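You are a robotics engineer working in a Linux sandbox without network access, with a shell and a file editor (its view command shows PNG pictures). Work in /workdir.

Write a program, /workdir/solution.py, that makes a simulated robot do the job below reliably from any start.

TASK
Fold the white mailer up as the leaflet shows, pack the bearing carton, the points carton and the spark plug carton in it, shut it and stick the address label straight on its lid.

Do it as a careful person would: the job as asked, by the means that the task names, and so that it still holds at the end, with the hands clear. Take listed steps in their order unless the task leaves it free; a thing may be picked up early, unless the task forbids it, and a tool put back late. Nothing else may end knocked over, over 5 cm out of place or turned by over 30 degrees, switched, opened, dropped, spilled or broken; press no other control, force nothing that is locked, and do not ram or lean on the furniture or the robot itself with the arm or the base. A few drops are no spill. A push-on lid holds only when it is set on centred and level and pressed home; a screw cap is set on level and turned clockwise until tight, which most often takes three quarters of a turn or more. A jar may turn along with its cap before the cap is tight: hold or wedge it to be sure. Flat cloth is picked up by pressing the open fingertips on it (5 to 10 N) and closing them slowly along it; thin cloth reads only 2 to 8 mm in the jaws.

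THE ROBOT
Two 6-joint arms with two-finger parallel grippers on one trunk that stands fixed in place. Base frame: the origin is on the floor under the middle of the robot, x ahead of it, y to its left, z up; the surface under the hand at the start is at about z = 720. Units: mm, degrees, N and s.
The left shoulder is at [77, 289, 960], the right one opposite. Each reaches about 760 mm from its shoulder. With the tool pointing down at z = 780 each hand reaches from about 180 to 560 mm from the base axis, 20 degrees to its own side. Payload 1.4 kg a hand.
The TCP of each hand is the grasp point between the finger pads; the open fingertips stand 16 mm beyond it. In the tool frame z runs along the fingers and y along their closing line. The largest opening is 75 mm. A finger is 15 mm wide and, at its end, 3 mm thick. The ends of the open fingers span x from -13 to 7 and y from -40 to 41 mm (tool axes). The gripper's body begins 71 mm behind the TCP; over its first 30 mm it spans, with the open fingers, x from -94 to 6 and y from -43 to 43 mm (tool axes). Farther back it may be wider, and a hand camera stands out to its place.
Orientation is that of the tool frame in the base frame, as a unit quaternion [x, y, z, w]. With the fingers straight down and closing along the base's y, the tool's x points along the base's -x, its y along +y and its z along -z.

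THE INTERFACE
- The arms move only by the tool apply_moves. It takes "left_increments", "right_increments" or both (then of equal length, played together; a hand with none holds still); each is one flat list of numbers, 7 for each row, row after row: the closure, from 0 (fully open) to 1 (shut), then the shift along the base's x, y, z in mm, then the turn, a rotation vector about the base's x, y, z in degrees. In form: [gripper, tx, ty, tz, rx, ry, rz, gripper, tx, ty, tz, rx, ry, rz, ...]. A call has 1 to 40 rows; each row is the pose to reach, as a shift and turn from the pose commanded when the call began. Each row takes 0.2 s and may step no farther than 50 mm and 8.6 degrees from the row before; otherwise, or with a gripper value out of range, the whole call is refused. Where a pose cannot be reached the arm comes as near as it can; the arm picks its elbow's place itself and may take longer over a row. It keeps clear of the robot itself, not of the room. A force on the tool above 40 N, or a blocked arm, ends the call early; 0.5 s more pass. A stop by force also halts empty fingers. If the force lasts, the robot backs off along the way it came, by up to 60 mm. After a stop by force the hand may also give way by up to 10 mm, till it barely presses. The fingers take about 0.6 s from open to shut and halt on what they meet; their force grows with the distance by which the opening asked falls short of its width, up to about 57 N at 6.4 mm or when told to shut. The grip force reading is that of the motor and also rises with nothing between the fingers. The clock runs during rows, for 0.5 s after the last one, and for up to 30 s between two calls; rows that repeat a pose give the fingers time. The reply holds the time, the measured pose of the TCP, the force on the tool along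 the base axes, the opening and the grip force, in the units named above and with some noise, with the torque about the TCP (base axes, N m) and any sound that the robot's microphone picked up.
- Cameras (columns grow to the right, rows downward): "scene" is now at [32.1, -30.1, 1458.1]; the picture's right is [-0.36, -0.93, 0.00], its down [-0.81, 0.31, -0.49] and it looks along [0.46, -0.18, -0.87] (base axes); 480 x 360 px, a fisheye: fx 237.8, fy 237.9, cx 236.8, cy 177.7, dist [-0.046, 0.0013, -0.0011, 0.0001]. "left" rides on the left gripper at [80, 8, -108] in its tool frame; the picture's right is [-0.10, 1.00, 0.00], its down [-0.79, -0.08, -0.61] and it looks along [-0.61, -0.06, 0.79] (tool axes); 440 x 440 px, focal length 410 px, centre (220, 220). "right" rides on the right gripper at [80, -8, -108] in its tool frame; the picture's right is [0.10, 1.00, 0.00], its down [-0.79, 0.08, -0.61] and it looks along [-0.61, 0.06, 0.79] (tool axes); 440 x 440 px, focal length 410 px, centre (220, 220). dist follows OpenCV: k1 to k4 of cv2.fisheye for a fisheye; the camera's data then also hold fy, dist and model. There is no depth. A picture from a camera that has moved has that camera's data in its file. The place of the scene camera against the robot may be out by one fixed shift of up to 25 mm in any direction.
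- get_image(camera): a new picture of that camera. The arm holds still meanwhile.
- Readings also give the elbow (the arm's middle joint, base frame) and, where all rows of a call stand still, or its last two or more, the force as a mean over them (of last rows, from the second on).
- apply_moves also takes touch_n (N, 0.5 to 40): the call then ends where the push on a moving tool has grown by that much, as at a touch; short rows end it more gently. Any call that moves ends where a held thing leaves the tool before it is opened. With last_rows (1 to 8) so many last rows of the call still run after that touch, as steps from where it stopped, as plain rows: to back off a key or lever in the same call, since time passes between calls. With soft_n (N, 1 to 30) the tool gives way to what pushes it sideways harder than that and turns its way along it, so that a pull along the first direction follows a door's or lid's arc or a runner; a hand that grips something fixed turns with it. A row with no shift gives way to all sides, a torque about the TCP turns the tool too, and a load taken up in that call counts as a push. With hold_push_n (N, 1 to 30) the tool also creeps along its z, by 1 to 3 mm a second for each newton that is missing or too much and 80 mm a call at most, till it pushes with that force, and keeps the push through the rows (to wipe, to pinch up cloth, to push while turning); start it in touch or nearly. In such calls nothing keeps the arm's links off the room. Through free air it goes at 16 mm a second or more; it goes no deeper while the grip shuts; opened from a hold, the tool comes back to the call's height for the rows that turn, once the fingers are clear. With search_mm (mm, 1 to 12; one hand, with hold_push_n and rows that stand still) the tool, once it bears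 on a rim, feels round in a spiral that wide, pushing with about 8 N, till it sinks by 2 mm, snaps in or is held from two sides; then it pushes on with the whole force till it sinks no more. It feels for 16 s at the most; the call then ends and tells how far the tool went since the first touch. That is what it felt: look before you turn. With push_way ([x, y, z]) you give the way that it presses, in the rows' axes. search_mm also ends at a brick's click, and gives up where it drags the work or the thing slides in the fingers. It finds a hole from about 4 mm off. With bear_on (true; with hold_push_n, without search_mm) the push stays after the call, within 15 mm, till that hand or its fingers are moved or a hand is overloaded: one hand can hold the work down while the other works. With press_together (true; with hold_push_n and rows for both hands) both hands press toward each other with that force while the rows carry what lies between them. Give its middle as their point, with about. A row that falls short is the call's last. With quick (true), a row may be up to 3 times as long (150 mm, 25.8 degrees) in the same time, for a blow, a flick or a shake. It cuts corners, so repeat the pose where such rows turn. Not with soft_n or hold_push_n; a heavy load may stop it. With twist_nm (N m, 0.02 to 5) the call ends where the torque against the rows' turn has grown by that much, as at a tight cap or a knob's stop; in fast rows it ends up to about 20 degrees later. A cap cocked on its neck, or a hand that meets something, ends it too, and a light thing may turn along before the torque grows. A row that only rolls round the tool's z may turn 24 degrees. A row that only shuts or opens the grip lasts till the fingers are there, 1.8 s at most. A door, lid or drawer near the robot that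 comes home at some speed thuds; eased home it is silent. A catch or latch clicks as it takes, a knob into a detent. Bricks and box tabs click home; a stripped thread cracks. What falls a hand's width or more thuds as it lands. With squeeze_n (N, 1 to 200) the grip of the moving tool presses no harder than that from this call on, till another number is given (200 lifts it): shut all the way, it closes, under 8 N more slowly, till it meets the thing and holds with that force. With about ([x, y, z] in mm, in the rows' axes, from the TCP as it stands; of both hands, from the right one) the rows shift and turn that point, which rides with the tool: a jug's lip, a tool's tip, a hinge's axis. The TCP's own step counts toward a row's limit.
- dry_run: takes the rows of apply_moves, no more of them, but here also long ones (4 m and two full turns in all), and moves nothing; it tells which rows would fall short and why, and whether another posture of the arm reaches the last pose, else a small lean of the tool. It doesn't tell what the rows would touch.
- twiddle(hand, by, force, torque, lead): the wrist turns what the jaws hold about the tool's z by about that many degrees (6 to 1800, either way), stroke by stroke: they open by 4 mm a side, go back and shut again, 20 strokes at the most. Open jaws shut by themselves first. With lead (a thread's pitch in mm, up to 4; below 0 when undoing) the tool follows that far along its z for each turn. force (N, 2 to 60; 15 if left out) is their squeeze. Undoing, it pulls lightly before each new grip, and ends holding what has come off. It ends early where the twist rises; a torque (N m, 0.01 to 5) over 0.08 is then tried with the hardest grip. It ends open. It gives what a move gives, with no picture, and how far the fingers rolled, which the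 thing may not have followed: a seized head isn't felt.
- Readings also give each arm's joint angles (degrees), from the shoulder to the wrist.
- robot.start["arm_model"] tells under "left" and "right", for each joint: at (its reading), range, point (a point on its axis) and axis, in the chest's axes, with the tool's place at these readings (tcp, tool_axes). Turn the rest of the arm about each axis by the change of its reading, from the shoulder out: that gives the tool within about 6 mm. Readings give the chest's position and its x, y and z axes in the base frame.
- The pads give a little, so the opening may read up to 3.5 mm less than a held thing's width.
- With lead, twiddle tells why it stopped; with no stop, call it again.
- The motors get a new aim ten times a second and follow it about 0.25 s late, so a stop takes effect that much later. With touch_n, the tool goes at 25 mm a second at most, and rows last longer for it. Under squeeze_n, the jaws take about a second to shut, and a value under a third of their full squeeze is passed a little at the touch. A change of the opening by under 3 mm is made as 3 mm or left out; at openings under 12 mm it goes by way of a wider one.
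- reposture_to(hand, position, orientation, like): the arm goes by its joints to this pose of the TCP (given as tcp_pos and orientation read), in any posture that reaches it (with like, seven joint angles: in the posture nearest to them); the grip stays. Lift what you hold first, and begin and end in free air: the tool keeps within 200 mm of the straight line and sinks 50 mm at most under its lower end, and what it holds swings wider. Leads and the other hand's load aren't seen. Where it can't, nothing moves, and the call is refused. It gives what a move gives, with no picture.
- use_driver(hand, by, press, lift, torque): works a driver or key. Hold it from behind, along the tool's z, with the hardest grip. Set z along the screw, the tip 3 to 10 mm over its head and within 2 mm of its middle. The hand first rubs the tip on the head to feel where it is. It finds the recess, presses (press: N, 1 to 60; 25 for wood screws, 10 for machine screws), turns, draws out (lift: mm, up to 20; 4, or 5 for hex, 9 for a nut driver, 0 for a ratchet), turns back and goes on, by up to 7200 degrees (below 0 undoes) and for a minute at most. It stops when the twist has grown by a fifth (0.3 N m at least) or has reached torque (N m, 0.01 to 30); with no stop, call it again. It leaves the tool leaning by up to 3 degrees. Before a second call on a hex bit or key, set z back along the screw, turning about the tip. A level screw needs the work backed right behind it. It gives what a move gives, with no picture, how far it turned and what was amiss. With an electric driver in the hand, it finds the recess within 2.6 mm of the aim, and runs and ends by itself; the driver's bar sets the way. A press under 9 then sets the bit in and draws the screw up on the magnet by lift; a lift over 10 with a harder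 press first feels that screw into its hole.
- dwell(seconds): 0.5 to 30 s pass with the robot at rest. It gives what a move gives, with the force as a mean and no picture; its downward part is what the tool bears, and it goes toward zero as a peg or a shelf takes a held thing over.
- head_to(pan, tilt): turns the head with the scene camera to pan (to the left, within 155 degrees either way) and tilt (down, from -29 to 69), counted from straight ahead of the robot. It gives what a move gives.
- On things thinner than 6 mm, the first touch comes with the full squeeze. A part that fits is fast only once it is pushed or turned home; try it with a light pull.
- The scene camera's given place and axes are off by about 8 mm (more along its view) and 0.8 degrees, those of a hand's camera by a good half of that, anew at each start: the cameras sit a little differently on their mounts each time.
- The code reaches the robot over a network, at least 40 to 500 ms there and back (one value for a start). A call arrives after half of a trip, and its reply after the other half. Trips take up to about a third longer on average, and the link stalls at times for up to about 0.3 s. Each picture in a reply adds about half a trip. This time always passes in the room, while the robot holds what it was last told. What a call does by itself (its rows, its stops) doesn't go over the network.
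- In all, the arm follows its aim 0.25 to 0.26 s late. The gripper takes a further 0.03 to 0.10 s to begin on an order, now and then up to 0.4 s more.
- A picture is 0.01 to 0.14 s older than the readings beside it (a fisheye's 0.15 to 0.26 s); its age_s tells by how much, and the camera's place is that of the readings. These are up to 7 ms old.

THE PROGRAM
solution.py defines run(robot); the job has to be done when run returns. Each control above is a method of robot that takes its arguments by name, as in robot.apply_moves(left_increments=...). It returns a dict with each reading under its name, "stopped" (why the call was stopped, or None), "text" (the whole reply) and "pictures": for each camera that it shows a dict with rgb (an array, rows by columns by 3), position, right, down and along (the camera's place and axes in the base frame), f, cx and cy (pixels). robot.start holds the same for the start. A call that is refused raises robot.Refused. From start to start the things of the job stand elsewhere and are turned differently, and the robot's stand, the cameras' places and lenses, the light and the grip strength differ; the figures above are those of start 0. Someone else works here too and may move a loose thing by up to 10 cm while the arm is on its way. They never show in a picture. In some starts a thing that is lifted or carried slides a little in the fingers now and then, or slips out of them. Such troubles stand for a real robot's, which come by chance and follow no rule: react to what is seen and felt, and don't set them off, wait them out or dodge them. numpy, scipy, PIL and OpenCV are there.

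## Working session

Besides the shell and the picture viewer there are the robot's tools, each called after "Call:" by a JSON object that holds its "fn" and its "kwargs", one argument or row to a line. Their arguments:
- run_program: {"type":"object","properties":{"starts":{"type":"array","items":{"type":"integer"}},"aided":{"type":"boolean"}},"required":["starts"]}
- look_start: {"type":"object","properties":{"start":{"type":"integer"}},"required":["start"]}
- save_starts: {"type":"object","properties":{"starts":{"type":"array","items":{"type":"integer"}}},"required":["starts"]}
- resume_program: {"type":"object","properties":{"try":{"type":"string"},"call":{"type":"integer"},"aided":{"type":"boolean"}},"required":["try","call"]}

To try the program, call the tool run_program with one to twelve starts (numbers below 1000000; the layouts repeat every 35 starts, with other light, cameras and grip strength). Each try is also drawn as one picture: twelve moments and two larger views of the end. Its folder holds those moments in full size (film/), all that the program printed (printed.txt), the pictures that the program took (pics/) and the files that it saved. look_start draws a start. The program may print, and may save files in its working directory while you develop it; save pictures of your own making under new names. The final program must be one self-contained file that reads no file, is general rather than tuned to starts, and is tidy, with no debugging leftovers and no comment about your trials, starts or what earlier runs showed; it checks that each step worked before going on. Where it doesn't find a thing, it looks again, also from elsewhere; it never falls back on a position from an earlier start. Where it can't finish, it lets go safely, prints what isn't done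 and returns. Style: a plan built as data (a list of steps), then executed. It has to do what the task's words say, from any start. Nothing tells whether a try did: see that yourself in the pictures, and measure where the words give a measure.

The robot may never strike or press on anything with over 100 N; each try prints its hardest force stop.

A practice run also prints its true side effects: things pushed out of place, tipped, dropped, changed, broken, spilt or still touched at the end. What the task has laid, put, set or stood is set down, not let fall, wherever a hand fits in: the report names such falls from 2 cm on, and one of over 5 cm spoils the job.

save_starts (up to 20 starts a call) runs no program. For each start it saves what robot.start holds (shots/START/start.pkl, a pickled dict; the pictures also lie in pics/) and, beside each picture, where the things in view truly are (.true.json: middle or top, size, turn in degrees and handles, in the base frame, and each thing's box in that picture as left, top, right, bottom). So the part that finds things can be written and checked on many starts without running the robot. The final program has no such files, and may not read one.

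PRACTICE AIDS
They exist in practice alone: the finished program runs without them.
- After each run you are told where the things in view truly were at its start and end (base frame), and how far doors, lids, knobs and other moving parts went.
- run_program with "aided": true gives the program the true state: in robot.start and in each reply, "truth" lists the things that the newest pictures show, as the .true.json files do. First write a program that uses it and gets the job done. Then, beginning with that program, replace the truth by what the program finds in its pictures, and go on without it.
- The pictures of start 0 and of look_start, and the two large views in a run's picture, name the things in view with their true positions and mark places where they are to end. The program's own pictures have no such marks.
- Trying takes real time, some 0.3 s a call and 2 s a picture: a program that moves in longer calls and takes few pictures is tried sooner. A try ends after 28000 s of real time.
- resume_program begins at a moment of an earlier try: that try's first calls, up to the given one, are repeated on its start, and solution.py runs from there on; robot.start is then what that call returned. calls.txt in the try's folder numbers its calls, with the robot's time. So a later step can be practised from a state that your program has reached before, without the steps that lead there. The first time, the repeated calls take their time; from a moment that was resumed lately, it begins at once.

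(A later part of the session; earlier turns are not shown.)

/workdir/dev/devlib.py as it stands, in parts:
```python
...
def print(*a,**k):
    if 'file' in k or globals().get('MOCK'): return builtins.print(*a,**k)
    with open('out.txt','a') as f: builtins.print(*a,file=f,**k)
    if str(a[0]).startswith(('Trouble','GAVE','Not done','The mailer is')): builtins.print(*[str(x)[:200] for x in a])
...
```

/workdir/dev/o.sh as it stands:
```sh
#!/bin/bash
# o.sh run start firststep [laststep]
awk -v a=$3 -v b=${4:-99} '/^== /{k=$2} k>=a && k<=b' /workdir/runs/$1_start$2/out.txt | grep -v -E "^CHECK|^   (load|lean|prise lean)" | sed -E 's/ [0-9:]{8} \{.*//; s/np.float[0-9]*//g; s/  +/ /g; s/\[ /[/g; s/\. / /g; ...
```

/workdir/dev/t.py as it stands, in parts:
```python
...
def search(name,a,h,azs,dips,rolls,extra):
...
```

```bash
cd /workdir; ls runs | grep ^103; for s in 29 30 31 23; do echo "---- $s"; W=150 dev/o.sh 103 $s 10 10 | grep -v -E "TEXT|stop dev" | head -48 | sed -E 's/ F\[[^]]*\]//'; done
```

```text
103_start10
103_start22
103_start23
103_start24
103_start26
103_start28
103_start29
103_start30
103_start31
103_start32
103_start33
103_start34
---- 29
== 10 roll the left wall over
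[619] at [414 10] -89.6 share 0.99 err [6.3 4 0.4]
[622] at [414 10] -89.8 share 0.99 err [6 4.2 0.2] f=88/81
[634] at [415 10] -89.6 share 0.99 err [6.6 4.1 0.4] f=88/81
[655] up l [-118.6 -1.9 76.7] w52 g0 bW=87 fW=81 LinW=28 LoutW=90 LWtop=5 [409,6,721] -90
[659] 7.0 [-87 82] l [-110 -0.2 70.5] w52 g0 bW=86 fW=81 LinW=41 LoutW=91 LWtop=15 [409,6,721] -90
[661] 8.5 [-84 81] l [-107.5 -0.8 69.8] w52 g0 bW=86 fW=81 LinW=42 LoutW=91 LWtop=18 [409,6,721] -90
[663] 10.0 [-78 82] l [-101.4 -2.9 69.9] w52 g0 bW=86 fW=81 LinW=42 LoutW=91 LWtop=22 [409,6,721] -90
[665] 3.5 [-57 64] l [-80.2 -7 53.3] w52 g0 bW=86 fW=81 LinW=55 LoutW=91 LWtop=43 [409,6,721] -90
[667] 3.0 [-59 54] l [-81.4 -3.8 44.3] w50 g2 bW=86 fW=81 LinW=61 LoutW=91 LWtop=50 [409,6,721] -90
[669] 3.0 [-60 48] l [-82.2 -2.6 39.5] w47 g2 bW=86 fW=81 LinW=68 LoutW=91 LWtop=53 [409,6,721] -90
[671] 3.0 [-62 39] l [-83 -1.4 32.6] w44 g2 bW=86 fW=81 LinW=74 LoutW=91 LWtop=57 [409,6,721] -90
[673] 3.0 [-70 30] l [-87.3 0.6 27.4] w34 g1 bW=86 fW=81 LinW=85 LoutW=90 LWtop=62 [409,6,721] -90
[675] 3.0 [-83 23] l [-93.6 1.5 22.8] w20 g1 bW=86 fW=82 LinW=103 LoutW=89 LWtop=63 [409,6,721] -90
 [677] STOP stopped in row 3 (left hand): the held thing left the tool; the commanded pose is now the measured one
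[680] seat close 12 l [-99.4 0.4 24.9] w9 g10 bW=85 fW=83 LinW=117 LoutW=90 LWtop=63 [409,7,721] -90
[687] leant l [-98.7 29.2 29.4] w20 g1 bW=85 fW=83 LinW=113 LoutW=90 LWtop=54 [409,7,721] -90
[689] seat close 12 l [-102 30.6 30.3] w9 g10 bW=86 fW=83 LinW=120 LoutW=90 LWtop=60 [409,7,721] -90
[698] leant l [-96.6 31.2 31.1] w20 g0 bW=86 fW=83 LinW=108 LoutW=89 LWtop=55 [409,7,721] -90
[700] seat close 12 l [-101.2 31.6 31.1] w9 g7 bW=86 fW=82 LinW=120 LoutW=90 LWtop=60 [409,7,721] -90
[704] seat press 10 l [-100.7 34.4 29.7] w8 g34 bW=86 fW=82 LinW=119 LoutW=90 LWtop=60 [409,7,721] -90
[706] seat press 16 l [-100.2 36.1 30.4] w8 g35 bW=86 fW=83 LinW=119 LoutW=90 LWtop=61 [409,7,721] -90
[708] seat press 21 l [-101.5 34.3 26.4] w8 g34 bW=86 fW=83 LinW=119 LoutW=90 LWtop=61 [409,7,721] -90
[710] seat press 25 l [-101.2 35.7 26.9] w8 g35 bW=86 fW=83 LinW=119 LoutW=90 LWtop=61 [409,7,721] -90
[718] leant l [-97.2 31.4 32.6] w20 g0 bW=86 fW=82 LinW=111 LoutW=89 LWtop=52 [410,7,721] -90
[720] seat close 12 l [-102.1 30.3 31.5] w9 g10 bW=86 fW=82 LinW=120 LoutW=90 LWtop=60 [410,7,721] -90
[724] seat press 10 l [-99.8 36.4 23.2] w9 g11 bW=86 fW=82 LinW=119 LoutW=90 LWtop=61 [410,7,721] -90
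[726] seat press 16 l [-99.1 36.6 21.3] w9 g10 bW=86 fW=83 LinW=117 LoutW=90 LWtop=62 [410,7,721] -90
[728] seat press 21 l [-98.1 37.4 21.9] w9 g11 bW=86 fW=83 LinW=115 LoutW=90 LWtop=65 [410,7,721] -90
[730] seat press 25 l [-100 35.1 18.5] w9 g10 bW=86 fW=83 LinW=113 LoutW=90 LWtop=67 [410,7,721] -90
[738] leant l [-96.6 29.8 31.5] w20 g1 bW=86 fW=82 LinW=107 LoutW=89 LWtop=58 [410,7,721] -90
[740] seat close 12 l [-102.2 29.8 31 ] w8 g36 bW=86 fW=82 LinW=119 LoutW=90 LWtop=60 [410,7,721] -90
[749] leant l [-96.5 31.5 32.2] w20 g1 bW=86 fW=82 LinW=106 LoutW=89 LWtop=57 [410,7,721] -90
[751] seat close 12 l [-102.7 31.4 31.3] w8 g35 bW=86 fW=82 LinW=119 LoutW=90 LWtop=60 [410,7,721] -90
Trouble as I tried to roll the left wall over: the side wall's tabs don't click.
[757] trouble l [-102.7 31.4 31.3] w8 r [37.8 -1.6 4.3] F[3.8 -3.4 23.9] w0 | bW=86 fW=82 LfE=90 LinW=119 Llidwing=0 LoutW=90 LWtop=6
[769] at [413 13] -86.7 share 0.99 err [6.4 3.8 0.3] Lin=65/72 Lout=52 Ltop=40/39
[769] at [413 13] -86.7 share 0.99 err [6.4 3.8 0.3] Lin=65/72
[772] at [413 13] -86.9 share 0.98 err [6.4 3.9 0.1] f=88/81
[784] at [414 13] -86.8 share 0.98 err [6.5 3.9 0.2] f=88/81
[793] 3.0 [-62 61] l [-85.8 -8.2 50.3] w52 g0 bW=85 fW=81 LinW=71 LoutW=84 LWtop=39 [407,9,721] -87
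[795] 3.0 [-58 49] l [-81.5 -5.2 39.5] w50 g1 bW=85 fW=81 LinW=78 LoutW=90 LWtop=41 [407,9,721] -87
[797] 3.0 [-63 38] l [-84.3 -3.3 31.5] w45 g0 bW=85 fW=81 LinW=87 LoutW=87 LWtop=46 [407,9,721] -87
[799] 3.0 [-71 28] l [-88.3 -1.2 24.8] w34 g1 bW=85 fW=81 LinW=99 LoutW=88 LWtop=50 [407,9,721] -87
[803] seat close 12 l [-99.1 -1.2 25.6] w8 g27 bW=85 fW=82 LinW=121 LoutW=90 LWtop=59 [407,9,721] -87
[810] leant l [-96.4 29.1 29.7] w20 g0 bW=85 fW=82 LinW=110 LoutW=89 LWtop=55 [408,9,721] -87
[812] seat close 12 l [-102.2 29.9 29.5] w9 g12 bW=85 fW=82 LinW=120 LoutW=90 LWtop=60 [408,9,721] -87
[818] leant l [-100.4 30.3 30.4] w20 g1 bW=85 fW=82 LinW=112 LoutW=90 LWtop=58 [408,10,721] -87
---- 30
== 10 roll the left wall over
[531] at [414 10] -89.8 share 0.99 err [-2.5 0.8 0.2]
[534] at [414 10] -89.8 share 0.99 err [-2.6 1 0.2]
[546] at [414 10] -89.8 share 0.99 err [-2.6 1 0.2]
[567] up l [-117.1 -2 77.4] w52 g0 bW=86 fW=84 LinW=29 LoutW=91 LWtop=6 [418,9,721] -90
[571] 7.0 [-87 82] l [-110.1 1 70.7] w52 g0 bW=85 fW=84 LinW=40 LoutW=92 LWtop=14 [418,9,721] -90
[573] 8.5 [-87 82] l [-110.3 1.6 70.9] w52 g0 bW=85 fW=83 LinW=40 LoutW=92 LWtop=15 [418,9,721] -90
[575] 10.0 [-85 82] l [-107.7 0.5 70.3] w52 g0 bW=85 fW=83 LinW=41 LoutW=92 LWtop=17 [418,9,721] -90
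[577] 11.5 [-77 83] l [-100.2 -4 71.1] w52 g0 bW=85 fW=83 LinW=42 LoutW=92 LWtop=21 [418,9,721] -90
[579] 3.4 [-57 64] l [-80 -9.5 52.9] w52 g2 bW=85 fW=83 LinW=51 LoutW=92 LWtop=47 [418,9,721] -90
[581] 3.0 [-58 55] l [-80.7 -6.9 44.8] w50 g2 bW=85 fW=83 LinW=54 LoutW=92 LWtop=56 [418,9,721] -90
[583] 3.3 [-59 50] l [-81.4 -5.4 41.7] w48 g2 bW=85 fW=83 LinW=61 LoutW=92 LWtop=56 [418,9,721] -90
[585] 3.0 [-62 42] l [-82.8 -3.1 34.7] w45 g1 bW=85 fW=83 LinW=72 LoutW=91 LWtop=57 [418,9,721] -90
[587] 3.0 [-67 33] l [-85.7 -1.4 28.7] w38 g1 bW=85 fW=83 LinW=78 LoutW=91 LWtop=64 [418,9,721] -90
[589] 3.0 [-79 24] l [-91.5 -0.1 23 ] w25 g1 bW=85 fW=83 LinW=92 LoutW=89 LWtop=69 [418,9,721] -90
[593] seat close 12 l [-98.8 -0.7 24.6] w9 g36 bW=85 fW=83 LinW=111 LoutW=90 LWtop=69 [418,9,721] -90
[600] leant l [-96.4 31.4 31.1] w20 g0 bW=85 fW=83 LinW=105 LoutW=89 LWtop=61 [418,9,721] -90
[602] seat close 12 l [-101.4 32.2 31.2] w9 g16 bW=85 fW=83 LinW=114 LoutW=90 LWtop=65 [418,9,721] -90
[611] leant l [-96.3 32 31.6] w20 g1 bW=85 fW=83 LinW=104 LoutW=89 LWtop=62 [418,9,721] -90
[613] seat close 12 l [-101.1 31.3 30.7] w8 g38 bW=85 fW=83 LinW=115 LoutW=90 LWtop=64 [418,9,721] -90
[622] leant l [-97.7 30.8 31 ] w21 g0 bW=85 fW=83 LinW=106 LoutW=89 LWtop=61 [418,9,721] -90
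[624] seat close 12 l [-101 30.8 30.7] w8 g38 bW=85 fW=83 LinW=116 LoutW=90 LWtop=64 [418,9,721] -90
[630] leant l [-100.6 30.1 30.4] w20 g0 bW=85 fW=83 LinW=110 LoutW=90 LWtop=61 [418,9,721] -90
[632] seat close 12 l [-100 30.3 31 ] w9 g8 bW=85 fW=83 LinW=117 LoutW=90 LWtop=63 [418,9,721] -90
[638] leant l [-100 30.3 31 ] w20 g0 bW=85 fW=83 LinW=111 LoutW=90 LWtop=60 [418,9,721] -90
[640] seat close 12 l [-100.6 30.1 30.9] w9 g8 bW=84 fW=83 LinW=117 LoutW=90 LWtop=63 [418,9,721] -90
[644] seat press 10 l [-100.2 32.8 29.7] w8 g37 bW=84 fW=83 LinW=117 LoutW=90 LWtop=63 [418,9,721] -90
[646] seat press 16 l [-100.1 34.4 29.2] w8 g37 bW=84 fW=83 LinW=117 LoutW=90 LWtop=63 [418,9,721] -90
[648] seat press 21 l [-101.1 33.7 26.4] w8 g36 bW=84 fW=83 LinW=117 LoutW=90 LWtop=63 [418,9,721] -90
[650] seat press 25 l [-99.6 35.1 27.4] w8 g37 bW=84 fW=83 LinW=117 LoutW=90 LWtop=63 [418,9,721] -90
Trouble as I tried to roll the left wall over: the side wall's tabs don't click.
[655] trouble l [-102.7 31.5 28 ] w8 r [35.4 -0.2 5.5] F[2.7 -2.9 23.9] w0 | bW=84 fW=83 LfE=90 LinW=117 Llidwing=0 LoutW=90 LWtop=63 
[667] at [411 15] -85.0 share 0.97 err [-2.7 0.8 -0 ] Lin=80/70 Lout=54 Ltop=23/39
[667] at [411 15] -85.0 share 0.98 err [-2.7 0.7 0 ] Lin=79/70 Ltop=23/39
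[670] at [411 14] -85.0 share 0.95 err [-2.8 0.3 -0 ] Lin=78/70
[682] at [411 15] -84.9 share 0.97 err [-2.7 0.5 0.1] Lin=79/70 Ltop=22/39
[691] 3.0 [-62 62] l [-85.9 -6.6 51.5] w52 g1 bW=84 fW=83 LinW=70 LoutW=84 LWtop=39 [414,14,721] -85
[693] 3.0 [-59 52] l [-82.4 -7.1 42.4] w50 g1 bW=84 fW=83 LinW=75 LoutW=91 LWtop=41 [414,14,721] -85
[695] 3.0 [-62 42] l [-83.9 -4.6 34.6] w46 g1 bW=84 fW=83 LinW=84 LoutW=89 LWtop=46 [414,14,721] -85
[697] 3.0 [-69 32] l [-88.1 -3.2 28.2] w38 g0 bW=84 fW=83 LinW=93 LoutW=87 LWtop=50 [414,14,721] -85
[699] 3.0 [-80 23] l [-92.1 -2 21.7] w25 g0 bW=84 fW=83 LinW=105 LoutW=89 LWtop=56 [414,14,721] -85
[703] seat close 12 l [-99.2 -2.8 24.2] w8 g37 bW=84 fW=83 LinW=118 LoutW=90 LWtop=62 [414,15,721] -85
[710] leant l [-99.2 28.9 29.3] w20 g1 bW=84 fW=83 LinW=112 LoutW=90 LWtop=56 [414,15,721] -85
[712] seat close 12 l [-102 28.9 29.3] w9 g7 bW=84 fW=83 LinW=119 LoutW=90 LWtop=60 [414,15,721] -85
[716] seat press 10 l [-100.1 32.1 28.1] w8 g36 bW=84 fW=83 LinW=119 LoutW=90 LWtop=61 [414,15,721] -85
[718] seat press 16 l [-99.5 34 29.2] w9 g36 bW=84 fW=83 LinW=118 LoutW=90 LWtop=61 [414,15,721] -85
[720] seat press 21 l [-100.5 33.2 25.4] w8 g37 bW=84 fW=83 LinW=118 LoutW=90 LWtop=61 [414,15,721] -85
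[722] seat press 25 l [-100.3 34.4 26.2] w8 g36 bW=84 fW=83 LinW=118 LoutW=90 LWtop=62 [414,15,721] -85
---- 31
== 10 roll the left wall over
[600] at [411 11] -89.7 share 0.99 err [3.9 -2.7 0.3]
[603] at [410 12] -89.9 share 0.98 err [3.4 -2.5 0.1] f=88/80
[615] at [411 12] -89.8 share 0.98 err [3.7 -2.5 0.2] f=88/80
[636] up l [-116.7 -1.3 78.1] w52 g0 bW=89 fW=80 LinW=30 LoutW=90 LWtop=6 [408,14,721] -90
[640] 7.0 [-87 83] l [-110.3 0.7 71.6] w52 g0 bW=89 fW=80 LinW=41 LoutW=91 LWtop=14 [408,14,721] -90
[642] 8.5 [-87 83] l [-109.8 1 71.3] w52 g0 bW=89 fW=80 LinW=41 LoutW=91 LWtop=15 [408,14,721] -90
[644] 10.0 [-85 82] l [-108.3 0.9 70.6] w52 g0 bW=89 fW=80 LinW=42 LoutW=91 LWtop=18 [408,14,721] -90
[646] 11.5 [-77 83] l [-99.3 -4.3 70.5] w52 g0 bW=89 fW=80 LinW=43 LoutW=91 LWtop=23 [408,14,721] -90
[648] 3.8 [-57 66] l [-80.3 -9.3 55 ] w52 g0 bW=89 fW=80 LinW=49 LoutW=91 LWtop=47 [408,14,721] -90
[650] 3.0 [-57 55] l [-80.7 -6.3 44.8] w51 g1 bW=89 fW=80 LinW=50 LoutW=91 LWtop=59 [408,14,721] -90
[652] 3.0 [-59 47] l [-81.5 -4.4 38.8] w48 g2 bW=89 fW=80 LinW=54 LoutW=91 LWtop=66 [408,14,721] -90
[654] 3.0 [-63 40] l [-83.5 -2.8 34.4] w43 g1 bW=89 fW=81 LinW=66 LoutW=91 LWtop=65 [408,14,721] -90
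[656] 3.0 [-68 33] l [-86.2 -1.6 29.8] w36 g2 bW=89 fW=81 LinW=78 LoutW=90 LWtop=64 [408,14,721] -90
[658] 3.0 [-78 26] l [-91 -0.7 25.1] w26 g1 bW=89 fW=81 LinW=95 LoutW=89 LWtop=63 [408,14,721] -90
[662] seat close 12 l [-98.4 -0.2 24.4] w9 g11 bW=89 fW=83 LinW=116 LoutW=90 LWtop=64 [408,14,721] -90
[669] leant l [-96.5 29.3 30.1] w20 g1 bW=89 fW=82 LinW=110 LoutW=89 LWtop=55 [408,14,721] -90
[671] seat close 12 l [-102.2 29.2 29.4] w9 g11 bW=89 fW=82 LinW=120 LoutW=90 LWtop=60 [408,14,721] -90
[677] leant l [-98.8 29.6 29.3] w20 g0 bW=89 fW=82 LinW=111 LoutW=90 LWtop=57 [408,14,721] -90
[679] seat close 12 l [-100.7 29.5 29.2] w8 g38 bW=89 fW=82 LinW=120 LoutW=90 LWtop=60 [408,14,721] -90
[685] leant l [-100.2 29.7 29.3] w20 g1 bW=89 fW=82 LinW=113 LoutW=90 LWtop=57 [408,14,721] -90
[687] seat close 12 l [-101.1 29.7 29.1] w9 g8 bW=89 fW=82 LinW=120 LoutW=90 LWtop=60 [408,14,721] -90
[691] seat press 10 l [-99.9 35.8 23.3] w9 g8 bW=89 fW=83 LinW=119 LoutW=90 LWtop=61 [408,14,721] -90
[693] seat press 16 l [-99.5 37.4 23 ] w9 g9 bW=89 fW=83 LinW=117 LoutW=90 LWtop=63 [408,14,721] -90
[695] seat press 21 l [-99.7 37.7 23.1] w9 g8 bW=89 fW=83 LinW=114 LoutW=90 LWtop=66 [408,14,721] -90
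[697] seat press 25 l [-102.7 35.4 19.4] w9 g8 bW=89 fW=83 LinW=112 LoutW=90 LWtop=68 [408,14,721] -90
[705] leant l [-96.7 30.6 31.6] w20 g1 bW=89 fW=82 LinW=106 LoutW=89 LWtop=57 [408,14,721] -90
[707] seat close 12 l [-101.3 30.3 31 ] w9 g9 bW=89 fW=82 LinW=119 LoutW=90 LWtop=60 [408,14,721] -90
[716] leant l [-98.7 29.9 30.7] w20 g1 bW=89 fW=82 LinW=109 LoutW=90 LWtop=58 [408,14,721] -90
[718] seat close 12 l [-101 29.8 30.1] w9 g9 bW=89 fW=82 LinW=119 LoutW=90 LWtop=61 [408,14,721] -90
Trouble as I tried to roll the left wall over: the side wall's tabs don't click.
[724] trouble l [-101.3 29.5 29.9] w8 r [36.6 -0.4 5.5] F[1.6 -1.8 22.5] w0 | bW=89 fW=83 LfE=90 LinW=119 Llidwing=0 LoutW=90 LWtop=6
[736] at [406 14] -84.8 share 0.98 err [3.3 -2.1 0.2] Lin=89/72 Lout=55 Ltop=18/39
[736] at [406 14] -84.8 share 0.98 err [3.4 -2.1 0.2] Lin=90/72 Ltop=18/39
[739] at [406 14] -84.8 share 0.98 err [3.4 -2.1 0.2] Lin=91/72 f=88/80
[765] at [414 10] -89.9 share 0.99 err [3.6 -2.2 0.1] Ltop=18/39
[768] at [413 10] -90.0 share 0.98 err [3.4 -1.8 -0 ] Lin=92/71 f=88/80
[780] at [414 10] -89.8 share 0.98 err [3.8 -3.1 0.2] Lin=92/71 f=88/80 Ltop=18/39
[789] 3.4 [-59 64] l [-83.3 -3.9 53.3] w52 g0 bW=85 fW=80 LinW=71 LoutW=87 LWtop=39 [410,13,721] -90
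[791] 3.0 [-59 53] l [-81.9 -5.1 43.7] w50 g1 bW=85 fW=80 LinW=74 LoutW=90 LWtop=40 [410,13,721] -90
[793] 3.0 [-61 44] l [-82.8 -4.1 36.1] w47 g1 bW=85 fW=80 LinW=82 LoutW=90 LWtop=44 [410,13,721] -90
[795] 3.0 [-67 34] l [-86.6 -3.4 29.2] w40 g1 bW=85 fW=80 LinW=91 LoutW=88 LWtop=49 [410,13,721] -90
[797] 3.0 [-79 25] l [-92 -2.2 23.8] w26 g1 bW=85 fW=81 LinW=106 LoutW=89 LWtop=52 [410,13,721] -90
[801] seat close 12 l [-98.8 -1.7 23.2] w9 g14 bW=85 fW=82 LinW=121 LoutW=90 LWtop=59 [410,13,721] -90
[808] leant l [-98 29.2 29.4] w20 g0 bW=85 fW=82 LinW=111 LoutW=90 LWtop=55 [410,13,721] -90
[810] seat close 12 l [-102.6 29 28.8] w9 g13 bW=85 fW=82 LinW=120 LoutW=90 LWtop=59 [410,13,721] -90
[816] leant l [-101 30 29.6] w20 g1 bW=85 fW=82 LinW=113 LoutW=90 LWtop=58 [410,13,721] -90
[818] seat close 12 l [-101.2 29.7 29.4] w9 g8 bW=85 fW=82 LinW=119 LoutW=90 LWtop=60 [410,13,721] -90
---- 23
== 10 roll the left wall over
[612] at [414 12] -90.2 share 0.99 err [-1.9 1.2 -0.2]
[615] at [414 12] -90.3 share 0.99 err [-2.3 1.3 -0.3]
[627] at [414 12] -90.2 share 0.99 err [-2.1 1.3 -0.2]
[649] up l [-119.7 -1.9 76.6] w52 g0 bW=88 fW=82 LinW=28 LoutW=91 [416,11,721] -90
[653] 7.0 [-90 80] l [-113.2 0.6 69.3] w52 g0 bW=88 fW=82 LinW=40 LoutW=91 [416,11,721] -90
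[655] 8.5 [-87 80] l [-110.7 0.5 69.2] w52 g0 bW=88 fW=82 LinW=41 LoutW=91 [416,11,721] -90
[657] 10.0 [-82 81] l [-104.9 -2.3 69 ] w52 g0 bW=88 fW=82 LinW=42 LoutW=91 [416,11,721] -90
[659] 11.5 [-74 81] l [-97.3 -7.3 69.1] w52 g0 bW=88 fW=82 LinW=43 LoutW=91 [416,11,721] -90
[661] 3.2 [-57 63] l [-80.7 -11.9 52 ] w52 g1 bW=87 fW=82 LinW=52 LoutW=91 [416,11,721] -90
[663] 3.0 [-59 52] l [-82.1 -8 42.1] w50 g2 bW=87 fW=82 LinW=55 LoutW=91 [416,11,721] -90
[665] 3.0 [-61 42] l [-82.6 -5.2 34.1] w46 g1 bW=88 fW=82 LinW=62 LoutW=91 [416,11,721] -90
[667] 3.0 [-69 30] l [-87.5 -3.1 26.6] w38 g1 bW=88 fW=82 LinW=72 LoutW=88 [416,11,721] -90
[669] 3.0 [-85 20] l [-95.2 -2.2 19.2] w21 g1 bW=88 fW=83 LinW=94 LoutW=89 [416,11,721] -90
[673] seat close 12 l [-100.2 -1.6 22.1] w9 g15 bW=88 fW=83 LinW=111 LoutW=90 [416,11,722] -90
[680] leant l [-98.2 32.3 32.3] w20 g1 bW=88 fW=83 LinW=102 LoutW=89 [417,11,721] -90
[682] seat close 12 l [-103.7 32.9 32.1] w9 g35 bW=88 fW=83 LinW=113 LoutW=90 [417,11,721] -90
[691] leant l [-97.5 32.5 32.4] w20 g0 bW=88 fW=83 LinW=101 LoutW=89 [417,11,721] -90
[693] seat close 12 l [-101.7 32 31.7] w9 g9 bW=88 fW=83 LinW=114 LoutW=90 [417,11,721] -90
[702] leant l [-96.4 31.2 31.5] w20 g1 bW=88 fW=83 LinW=102 LoutW=89 [417,11,721] -90
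[704] seat close 12 l [-101.6 30.4 30.2] w9 g13 bW=87 fW=83 LinW=114 LoutW=90 [417,11,721] -90
[708] seat press 10 l [-100.5 36.9 21.4] w9 g9 bW=87 fW=83 LinW=114 LoutW=90 [417,11,721] -90
[710] seat press 16 l [-99.6 36.9 20.9] w9 g9 bW=87 fW=83 LinW=112 LoutW=90 [417,11,721] -90
[712] seat press 21 l [-99 36.9 20.5] w9 g10 bW=87 fW=83 LinW=109 LoutW=90 [417,11,721] -90
[714] seat press 25 l [-100.7 36.3 18.7] w9 g10 bW=87 fW=84 LinW=104 LoutW=90 [417,11,721] -90
[721] leant l [-99.6 30 29.9] w20 g0 bW=87 fW=84 LinW=102 LoutW=90 [417,11,721] -90
[723] seat close 12 l [-101.8 29.3 28.9] w9 g24 bW=87 fW=84 LinW=104 LoutW=90 [417,12,721] -90
[732] leant l [-100.6 27.8 28.8] w20 g0 bW=87 fW=84 LinW=104 LoutW=90 [417,12,721] -90
[734] seat close 12 l [-101.1 28 28.9] w9 g25 bW=87 fW=84 LinW=105 LoutW=90 [417,12,721] -90
Trouble as I tried to roll the left wall over: the side wall's tabs don't click.
[740] trouble l [-101.1 28 28.9] w9 r [38.1 0.4 6.7] F[2.7 -3.6 23.6] w0 | bW=87 fW=84 LfE=90 LinW=105 Llidwing=0 LoutW=90 LWtop=75 lid
[752] at [415 12] -89.6 share 1.00 err [-2.7 0.8 0.4] Lin=24 Lout=90 Ltop=8
[752] at [415 12] -89.6 share 0.99 err [-2.7 0.8 0.4]
[755] at [415 12] -89.7 share 0.99 err [-3.4 0.6 0.3] Ltop=8/74
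[767] at [415 12] -89.6 share 0.99 err [-2.8 0.9 0.4] Lin=24/105 Ltop=8/74
[776] 3.0 [-59 61] l [-83.1 -4.9 50.1] w52 g0 bW=87 fW=83 LinW=106 LoutW=90 LWtop=73 [418,11,721] -90
[778] 3.0 [-60 47] l [-82.9 -6 37.8] w49 g1 bW=87 fW=83 LinW=106 LoutW=90 LWtop=73 [418,11,721] -90
[780] 3.0 [-63 33] l [-84.5 -4.6 27.5] w44 g0 bW=87 fW=83 LinW=106 LoutW=90 LWtop=73 [418,11,721] -90
[782] 3.0 [-83 19] l [-96.3 -6.4 17.6] w27 g0 bW=87 fW=83 LinW=106 LoutW=90 LWtop=73 [418,11,721] -90
[786] seat close 12 l [-100.6 -1.4 24.2] w9 g34 bW=87 fW=83 LinW=108 LoutW=90 LWtop=72 [418,11,721] -90
[792] leant l [-99.6 29.5 29 ] w20 g0 bW=87 fW=83 LinW=107 LoutW=90 LWtop=72 [418,11,721] -90
[794] seat close 12 l [-99.8 29.9 29.8] w9 g20 bW=87 fW=83 LinW=108 LoutW=90 LWtop=72 [418,11,721] -90
[800] leant l [-100.1 30.1 29.9] w20 g0 bW=87 fW=83 LinW=108 LoutW=90 LWtop=71 [418,11,721] -90
[802] seat close 12 l [-100.6 29.4 29.4] w9 g26 bW=87 fW=83 LinW=108 LoutW=90 LWtop=72 [418,11,721] -90
[808] leant l [-100.4 29.7 30.2] w20 g0 bW=87 fW=83 LinW=108 LoutW=90 LWtop=71 [418,11,721] -90
[810] seat close 12 l [-100.1 29.5 30.3] w9 g18 bW=87 fW=83 LinW=109 LoutW=90 LWtop=71 [418,11,721] -90
[816] leant l [-100.6 28.9 29.8] w20 g0 bW=87 fW=83 LinW=108 LoutW=90 LWtop=71 [418,11,721] -90
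[818] seat close 12 l [-100.7 28.9 29.8] w9 g14 bW=87 fW=83 LinW=109 LoutW=90 LWtop=71 [418,11,721] -90
```

```bash
cd /workdir && for s in 22 10 23 24 26 29 30 31 32 33 34; do n=$(grep -E "^\[[0-9]+\] front l" runs/103_start$s/out.txt | head -1 | sed -E 's/^\[([0-9]+).*/\1/'); echo "-- $s $(grep -E "^\[[0-9]+\] (front l|pressed r)" runs/103_start$s/out.txt | sed -E 's/  +/ /g; s/\[[0-9]+,.*//' | tr '\n' ' ')"; awk -v n=$n '$1>n-4 && $1<=n' runs/103_start$s/moves.txt | sed -E 's/  +/ /g' | cut -c1-130; done
```

```text
-- 22 [395] front l [-36.2 -17.3 29.7] F[-0.4 -6.6 11.4] w41 g2 fW=140  [497] pressed r [47.8 18. 34. ] F[ 1.6 2.8 12.2] w0 g43 bW=148 fW=76 Llidwing=-5 lid=-8  
392 l want[-45. -15. 39.] miss[ 5. -4. -1.] push[ 2.3 3.4 -4.8] w40 g1 dq[-1. 2. -1. -3. 1. -2.]
393 l want[-45. -10. 34.] miss[ 6. -8. -2.] push[ 1.5 3. -5.4] w40 g1 dq[-1. 2. -1. -2. 2. -1.]
394 l want[-45. -5. 28.] miss[ 8. -12. 2.] push[ 0.5 2.6 -5.7] w40 g1 dq[-1. 3. -1. -2. 4. -1.]
395 l want[-45. -5. 28.] miss[ 9. -12. 1.] push[-0. 4.1 -6.9] w41 g2 dq[-1. 2. -1. -3. 6. -2.]
-- 10 [412] front l [-40.7 -7.4 33.1] F[-2.5 -5.3 13.4] w41 g1 fW=143  [515] pressed r [50.1 23.8 33.2] F[ 2.8 3.5 11.9] w0 g41 bW=146 Llidwing=-12 lid=-5  
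409 l want[-45. -15. 39.] miss[2. 1. 0.] push[ 2.1 4.6 -4.4] w41 g1 dq[-1. 1. 0. -4. 1. -2.]
410 l want[-45. -10. 34.] miss[ 3. -1. 3.] push[ 1.7 3.8 -5.1] w41 g1 dq[-1. 2. -1. -2. 2. -2.]
411 l want[-45. -5. 28.] miss[ 4. -3. 6.] push[ 1.7 3.3 -6.5] w41 g2 dq[-1. 3. -0. -2. 2. -2.]
412 l want[-45. -5. 28.] miss[ 4. -2. 5.] push[ 2. 4.4 -8.4] w41 g1 dq[-1. 3. 0. -2. 3. -2.]
-- 23 [373] front l [-38. -24.1 27. ] F[-1.3 -7.5 10.7] w41 g2 fW=137  [476] pressed r [51. 22.1 31.4] F[ 2.3 3.4 10.9] w0 g43 bW=148 fW=76 Llidwing=-10 lid=-7  
370 l want[-45. -15. 39.] miss[ 5. -5. -1.] push[ 2.4 3.1 -4.8] w40 g1 dq[-1. 2. 0. -2. 1. -2.]
371 l want[-45. -10. 34.] miss[ 6. -14. -6.] push[ 1.5 2.7 -5.3] w40 g1 dq[-1. 1. -1. -2. 3. -2.]
372 l want[-45. -5. 28.] miss[ 6. -17. -1.] push[ 0.4 2.6 -5.1] w41 g2 dq[-1. 3. -1. -2. 4. -2.]
373 l want[-45. -5. 28.] miss[ 7. -19. -1.] push[ 0. 4.5 -6.2] w41 g2 dq[-1. 2. -1. -4. 7. -2.]
-- 24 [459] front l [-41. -17.6 30.4] F[-2.3 -6.3 11.7] w40 g2 fW=140  [559] pressed r [50.5 20.9 32.6] F[ 2.5 3.4 12.5] w0 g44 bW=148 fW=77 Llidwing=-10 lid=-7  
456 l want[-45. -15. 39.] miss[ 2. -6. -4.] push[ 1.7 2.7 -4.7] w40 g1 dq[-1. 1. 0. -3. 1. -1.]
457 l want[-45. -10. 34.] miss[ 3. -9. -2.] push[ 1.1 2.3 -4.8] w40 g1 dq[-1. 2. -1. -2. 2. -1.]
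458 l want[-45. -5. 28.] miss[ 4. -11. 3.] push[ 0.8 2.2 -5.7] w40 g1 dq[-0. 3. -1. -3. 3. -1.]
459 l want[-45. -5. 28.] miss[ 4. -12. 2.] push[ 0.9 3.8 -7.7] w40 g2 dq[-1. 3. -1. -4. 4. -2.]
-- 26 [357] front l [-38.9 -26.2 25.2] F[-1.3 -9.4 10.3] w40 g3 fW=137  [459] pressed r [50.7 17.2 32.1] F[ 3.6 2.1 15.2] w0 g40 bW=149 fW=79 Llidwing=-11 lid=-9  
354 l want[-45. -15. 39.] miss[ 6. -3. -0.] push[ 2.6 3. -5.8] w40 g0 dq[-1. 2. 1. -2. 1. -1.]
355 l want[-45. -10. 34.] miss[ 5. -16. -8.] push[ 1.7 2.5 -6.3] w40 g2 dq[-1. 2. -1. -1. 3. -1.]
356 l want[-45. -5. 28.] miss[ 5. -20. -3.] push[ 0.5 2.6 -5.8] w40 g2 dq[-1. 2. -1. -3. 4. -2.]
357 l want[-45. -5. 28.] miss[ 6. -21. -3.] push[ 0.1 4.7 -6.8] w40 g3 dq[-2. 2. -1. -5. 7. -2.]
-- 29 [344] front l [-42.3 -20.9 25.2] F[-0.6 -7.6 10.3] w41 g2 fW=136  [447] pressed r [47.9 26.3 28.9] F[ 3.1 3.7 11.8] w0 g44 bW=147 fW=75 Llidwing=-9 lid=-5  
341 l want[-45. -15. 39.] miss[ 0. -5. -3.] push[ 1. 3. -4.3] w40 g1 dq[-1. 2. 0. -2. 1. -1.]
342 l want[-45. -10. 34.] miss[ 1. -12. -6.] push[ 0.7 2.6 -4.8] w40 g2 dq[-1. 2. -1. -2. 2. -1.]
343 l want[-45. -5. 28.] miss[ 3. -15. -3.] push[ 0.3 2.5 -5. ] w40 g2 dq[-1. 2. -1. -3. 4. -2.]
344 l want[-45. -5. 28.] miss[ 3. -16. -3.] push[ 0.2 4. -5.8] w41 g2 dq[-1. 2. -1. -4. 5. -2.]
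-- 30 [305] front l [-43.5 -13.6 29.4] F[-4.5 -6.8 13. ] w41 g1 fW=139  [403] pressed r [49.2 23.1 29.5] F[ 3.5 1.9 11. ] w0 g46 bW=146 fW=74 Llidwing=-11 lid=-4  
302 l want[-45. -15. 39.] miss[-0. -5. -5.] push[ 1.1 3.4 -4.6] w40 g1 dq[-1. 1. 0. -2. 1. -2.]
303 l want[-45. -10. 34.] miss[ 1. -6. -1.] push[ 0.7 2.8 -4.6] w40 g1 dq[-1. 2. -1. -2. 2. -2.]
304 l want[-45. -5. 28.] miss[ 0. -9. 2.] push[ 0.7 2.5 -5.7] w40 g2 dq[-1. 3. -1. -2. 2. -2.]
305 l want[-45. -5. 28.] miss[ 1. -8. 1.] push[ 1.2 3.8 -7.3] w41 g1 dq[-1. 3. -1. -3. 3. -2.]
-- 31 [320] front l [-36. -22.2 26.6] F[ 0.9 -7.3 7.6] w41 g2 fW=135  [423] pressed r [48.2 21.6 32.9] F[ 2.1 3.2 12.4] w0 g46 bW=150 fW=74 Llidwing=-10 lid=-8  
317 l want[-45. -15. 39.] miss[6. 2. 2.] push[ 2.7 3. -4.7] w40 g1 dq[-1. 2. 0. -2. -0. -2.]
318 l want[-45. -10. 34.] miss[ 8. -13. -6.] push[ 2. 2.1 -5.2] w40 g1 dq[-1. 2. -2. -0. 2. -1.]
319 l want[-45. -5. 28.] miss[ 8. -17. -2.] push[ 0.6 1.9 -4.7] w40 g2 dq[-1. 2. -1. -1. 4. -2.]
320 l want[-45. -5. 28.] miss[ 9. -17. -2.] push[-0.3 3.5 -5.2] w41 g2 dq[-2. 2. -1. -2. 6. -2.]
-- 32 [352] front l [-41.2 -7.1 35. ] F[-5.6 -5. 14.8] w41 g0 fW=144  [455] pressed r [49.6 18.7 32.4] F[ 2.6 3.2 12.8] w0 g43 bW=148 fW=76 Llidwing=-11 lid=-7  
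349 l want[-45. -15. 39.] miss[-1. 3. 0.] push[ 2.7 3.9 -4.8] w41 g1 dq[-0. 2. 0. -4. -1. -1.]
350 l want[-45. -10. 34.] miss[ 1. -0. 3.] push[ 2.7 3. -5.6] w41 g1 dq[-0. 3. -1. -2. -1. -1.]
351 l want[-45. -5. 28.] miss[ 4. -3. 7.] push[ 3. 2.5 -7.2] w41 g0 dq[ 0. 4. -0. -2. 1. -1.]
352 l want[-45. -5. 28.] miss[ 4. -2. 7.] push[ 3.4 3.7 -9.5] w41 g0 dq[ 0. 4. 0. -2. 1. -1.]
-- 33 [527] front l [-38.7 -24.9 25.9] F[-0.1 -8.1 10.2] w41 g2 fW=136  [630] pressed r [48.3 21.1 34.4] F[ 1.9 2.5 12.2] w0 g44 bW=147 fW=78 Llidwing=-11 lid=-7  
524 l want[-45. -15. 39.] miss[ 4. -0. 0.] push[ 2.4 3.2 -4.7] w40 g1 dq[-1. 2. 0. -2. 1. -1.]
525 l want[-45. -10. 34.] miss[ 5. -15. -7.] push[ 1.7 2.6 -5.3] w40 g1 dq[-1. 1. -1. -1. 2. -2.]
526 l want[-45. -5. 28.] miss[ 5. -19. -3.] push[ 0.5 2.4 -4.8] w41 g2 dq[-1. 2. -1. -3. 4. -2.]
527 l want[-45. -5. 28.] miss[ 6. -20. -3.] push[ 0. 4.4 -5.7] w41 g2 dq[-1. 2. -1. -4. 6. -2.]
-- 34 [413] front l [-42.2 -9. 33.8] F[-4.9 -5.9 15.4] w40 g1 fW=145  [576] pressed r [49.7 15.9 29.9] F[ 2.9 2. 16.8] w0 g41 bW=156 fW=79 Llidwing=-11 lid=-14  
410 l want[-45. -15. 39.] miss[2. 1. 1.] push[ 2.3 3.3 -5.2] w40 g0 dq[-1. 2. 0. -2. -0. -1.]
411 l want[-45. -10. 34.] miss[ 2. -3. 4.] push[ 2.1 2.6 -6.2] w40 g1 dq[-0. 3. -1. -1. 1. -1.]
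412 l want[-45. -5. 28.] miss[ 3. -5. 7.] push[ 2.3 2.4 -7.9] w40 g1 dq[-0. 4. -0. -1. 1. -1.]
413 l want[-45. -5. 28.] miss[ 3. -4. 5.] push[ 2.8 3.9 -10.2] w40 g1 dq[-0. 4. 0. -1. 3. -1.]
```

```bash
cd /workdir && cat > dev/wall.py <<'E'
import sys,glob,re
for f in sorted(sum([glob.glob('/workdir/runs/%s*/out.txt'%a) for a in sys.argv[1:]],[])):
    prev='';new=True
    for l in open(f):
        g=lambda k:(re.search(k+r'=(-?\d+)',l) or [0,'?'])[1]
        if re.match(r'\[\d+\] [\d.]+ \[',l): prev='f%s b%s %s/%s'%(g('fW'),g('bW'),g('top'),g('inW')); new=True
        elif re.match(r'\[\d+\] seat',l):
            p=re.search(r' ([lr]) \[([^]]*)\]',l); w=re.search(r' w(\d+) g(\d+)',l)
            if new: print('\n'+f.split('/')[3].replace('_start','/'),p[1],prev,'|',end=' '); new=False
            print(('c%s'%w[2] if 'close' in l else 'P%s:%s(g%s)'%(l.split()[3],g('top'),w[2])),end=' ')
        elif 'heard: click' in l and 'TEXT' not in l: print('CLICK'*l.count('click'),end=' ')
        elif 'STOP' in l and '40 N' in l: print('JOLT',end=' ')
print()
E
python3 dev/wall.py 103 | cut -c1-230
```

```text
103/10 l f86 b86 98/61 | c10 c16 c27 c19 CLICKCLICK c15 P10:80(g6) P16:80(g5) 
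103/10 r f90 b88 98/58 | c8 c17 c28 c10 c16 c37 c20 c15 c12 CLICKCLICK P10:80(g5) P16:84(g5) 
103/22 l f84 b88 77/77 | c30 c10 c12 c7 P10:71(g8) P16:76(g8) P21:78(g9) CLICKCLICK P25:80(g8) 
103/22 r f90 b89 97/65 | c12 c20 c27 c10 c16 c29 c12 CLICKCLICK P10:81(g8) P16:81(g6) JOLT 
103/23 l f83 b88 ?/94 | c15 c35 c9 c13 P10:?(g9) P16:?(g9) P21:?(g10) P25:?(g10) c24 c25 
103/23 l f83 b87 73/106 | c34 c20 c26 c18 c14 P10:73(g5) P16:80(g5) CLICKCLICK P21:80(g5) 
103/23 r f90 b89 ?/69 | c8 c21 c12 CLICKCLICK P10:?(g6) P16:?(g6) JOLT JOLT 
103/24 l f84 b88 33/128 | c10 c12 P10:61(g7) P16:62(g7) P21:67(g7) P25:70(g7) c36 c36 c36 c14 P10:63(g5) P16:67(g5) P21:73(g6) CLICKCLICK P25:80(g6) 
103/24 r f90 b89 97/64 | c8 c15 c26 c26 c26 c30 c30 c13 CLICKCLICK P10:80(g7) P16:80(g7) 
103/26 l f83 b88 75/92 | c10 c20 c9 P10:69(g7) P16:71(g6) P21:76(g6) CLICKCLICK P25:81(g7) 
103/26 r f90 b88 98/55 | c12 c16 c27 CLICKCLICK c18 c25 c11 P10:83(g5) P16:85(g6) JOLT 
103/29 l f82 b86 63/103 | c10 c10 c7 P10:60(g34) P16:61(g35) P21:61(g34) P25:61(g35) c10 P10:61(g11) P16:62(g10) P21:65(g11) P25:67(g10) c36 c35 
103/29 l f81 b85 50/99 | c27 c12 c37 c36 c8 c36 
103/29 l f81 b84 54/107 | c32 c36 c36 c10 P10:62(g5) P16:65(g5) P21:67(g5) P25:70(g6) c35 c17 
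103/30 l f83 b85 69/92 | c36 c16 c38 c38 c8 c8 P10:63(g37) P16:63(g37) P21:63(g36) P25:63(g37) 
103/30 l f83 b84 56/105 | c37 c7 P10:61(g36) P16:61(g36) P21:61(g37) P25:62(g36) c16 c39 c8 c8 P10:62(g36) P16:62(g37) P21:62(g36) P25:62(g36) 
103/30 l f84 b82 52/100 | c15 c14 c7 P10:63(g5) P16:65(g5) P21:69(g5) P25:73(g6) c15 P10:72(g10) P16:74(g9) P21:76(g9) P25:78(g9) c16 c19 JOLT 
103/31 l f81 b89 63/95 | c11 c11 c38 c8 P10:61(g8) P16:63(g9) P21:66(g8) P25:68(g8) c9 c9 
103/31 l f81 b85 52/106 | c14 c13 c8 P10:61(g36) P16:61(g36) P21:61(g36) P25:61(g35) c17 c8 c9 P10:61(g38) P16:61(g38) P21:61(g39) P25:61(g38) 
103/31 l f80 b84 52/103 | c24 c37 c38 c8 P10:61(g10) P16:62(g9) P21:64(g9) P25:67(g10) c10 c9 
103/33 l f82 b87 67/95 | c33 c13 P10:62(g7) P16:64(g7) P21:66(g7) P25:69(g7) c18 c23 c13 P10:64(g5) P16:67(g5) P21:70(g6) P25:76(g5) c13 P10:75(g6) P16:77(g7) CLICKCLICK P21:80(g6) 
103/33 r f89 b88 ?/65 | c9 c21 CLICKCLICK c18 c26 c12 P10:?(g6) P16:?(g6) 
103/34 l f88 b91 99/60 | c7 c16 c27 c10 c20 c15 CLICKCLICK P10:80(g5) P16:81(g4) 
103/34 r f90 b91 96/65 | c8 c15 c28 CLICKCLICK c20 c12 P10:81(g7) P16:82(g7) 
```

```bash
cd /workdir && grep -B3 -A2 "40 N" runs/103_start{22,23,26,28,31}/out.txt | sed -E 's/runs.103_start//; s/.out.txt//; s/  +/ /g; s/array//g' | cut -c1-200 | head -60
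```

```text
22- close look bearing carton [-3.4 -9.3 -0.2] -6.2 (np.float32(0.7915792), np.float64(1.0))
22- gripped 11 51.7 11.5
22-[1040] at [436. 65.] -90.2 share 0.97 err [-9.7 -1.2 -0.2]
22: [1056] STOP stopped in row 1 (left hand): the force on the tool passed its limit at 40 N (the readings are from after the stop); the commanded pose is now the measured one
22- stop dev ('l', ([-0.2, 0.2, -0.1, 2.1, -2.6, -0.8]), ([12., 4.]), ([ 35., 41., 119., -19., 114., 25.])) ('r', ([-0.1, 0. , 0.4, 0.1, -0.5, -0.5]), ([3., 1.]), ([-49., 8., 103., 65., 92., -4.]))
22-[1059] set l [-23.9 25.7 5.9] F[-1.3 -0.1 2.9] w59 g0 
--
23-[1760] trouble l [-377.5 -75.7 190.7] F[0.2 1.3 0.3] w40 r [ 358.8 -134.7 190.7] F[0.1 2.3 0.5] w75 | fW=89 LWtop=77 lid=91 RWtop=81
23- label 55 -5 [19.6 8.2 -1.4] -2.8 0.97
23-[1799] at label r [ 332.2 -121.1 69.2] F[ 0.1 -1.9 1.4] w26 g1 
23: [1800] STOP stopped in row 1 (right hand): the force on the tool passed its limit at 40 N (the readings are from after the stop); the commanded pose is now the measured one
23- stop dev ('l', ([ 0. , 0.6, 0.1, -0.9, 0.3, -0.6]), ([5., 1.]), ([-50., 9., 103., 68., 91., -4.])) ('r', ([ 0.7, 2.8, -2.1, -1.6, -4.8, 0.3]), ([24., 5.]), ([ -6., -3., 168., -19., 86., -106.]))
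23-[1805] peeled r [ 325.7 -111.9 163.8] F[0.4 1.6 0. ] w0 g39 
--
23-Trouble as I tried to stick the label on: it isn't seen to be done.
23-[1881] trouble l [-378.1 -75.1 189.7] F[0.2 1.3 0.6] w40 r [ 353.7 -131.5 186.5] F[0.2 2.2 0.1] w75 | fW=89 LWtop=77 lid=91 RWtop=81
23- label 55 -5 [15.4 7.6 -2.2] -1.7 0.97
23: [1914] STOP stopped in row 3 (right hand): the force on the tool passed its limit at 40 N (the readings are from after the stop); the commanded pose is now the measured one
23- stop dev ('l', ([-0.3, 0.5, 0.3, -0.4, 0.2, -0.6]), ([4., 1.]), ([-49., 9., 103., 68., 91., -4.])) ('r', ([ 1.5, 2.5, -2.3, -2.7, 2.3, 1.9]), ([20., 3.]), ([ -8., -4., 170., -18., 81., -107.]))
23-[1925] at label r [ 330.8 -119.8 72.2] F[ 1.7 -2.4 0.6] w27 g2 
--
28-[298] at [416. 24.] -91.9 share 1.00 err [9.9 3.3 0.1]
28-[301] at [416. 24.] -91.9 share 0.99 err [9.9 3.2 0.1]
28-[316] caught l [-50.8 -87.3 3.3] F[-0.4 -3.4 26.5] w64 g26 
28: [317] STOP stopped in row 17 (left hand): the force on the tool passed its limit at 40 N (the readings are from after the stop); the commanded pose is now the measured one
28- stop dev ('l', ([-1. , 9.1, 0.9, -6.5, -7.6, -3.1]), ([66., 8.]), ([ 44., 48., 94., 49., 82., -47.])) ('r', ([ 0.1, 0.3, 0.3, -0. , -0.2, -0.3]), ([3., 1.]), ([-49., 10., 102., 72., 91., -4.]))
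28-[320] prised l [-42.2 -73.5 4.4] F[-0.8 1.7 25.4] w0 g0 fW=0 LinW=20 RinW=20 RWtop=0 [400,20,722] -92
--
31- close look spark plug carton [-6.5 -3.9 1.9] -0.8 (np.float32(0.4500325), np.float64(0.9393939393939394))
31- gripped 11 23.2 14.8
31-[110] at [385. -14.] -66.6 share 0.99 err [ 4.6 -1.5 -0.6]
31: [121] STOP stopped in row 3 (left hand): the force on the tool passed its limit at 40 N (the readings are from after the stop); the commanded pose is now the measured one
31- stop dev ('l', ([-0.9, 2.7, -1.8, -1.4, 0.9, -0.8]), ([18., 1.]), ([19., 49., 94., 20., 96., 13.])) ('r', ([ 1.4, 1.8, 2.5, 4.7, -2.8, 1.2]), ([54., 9.]), ([ 25., 43., 102., 17., 96., 22.]))
31-[125] dragged l [-116.7 170.2 2.3] F[-4. -6.7 9.7] w0 g0 
```

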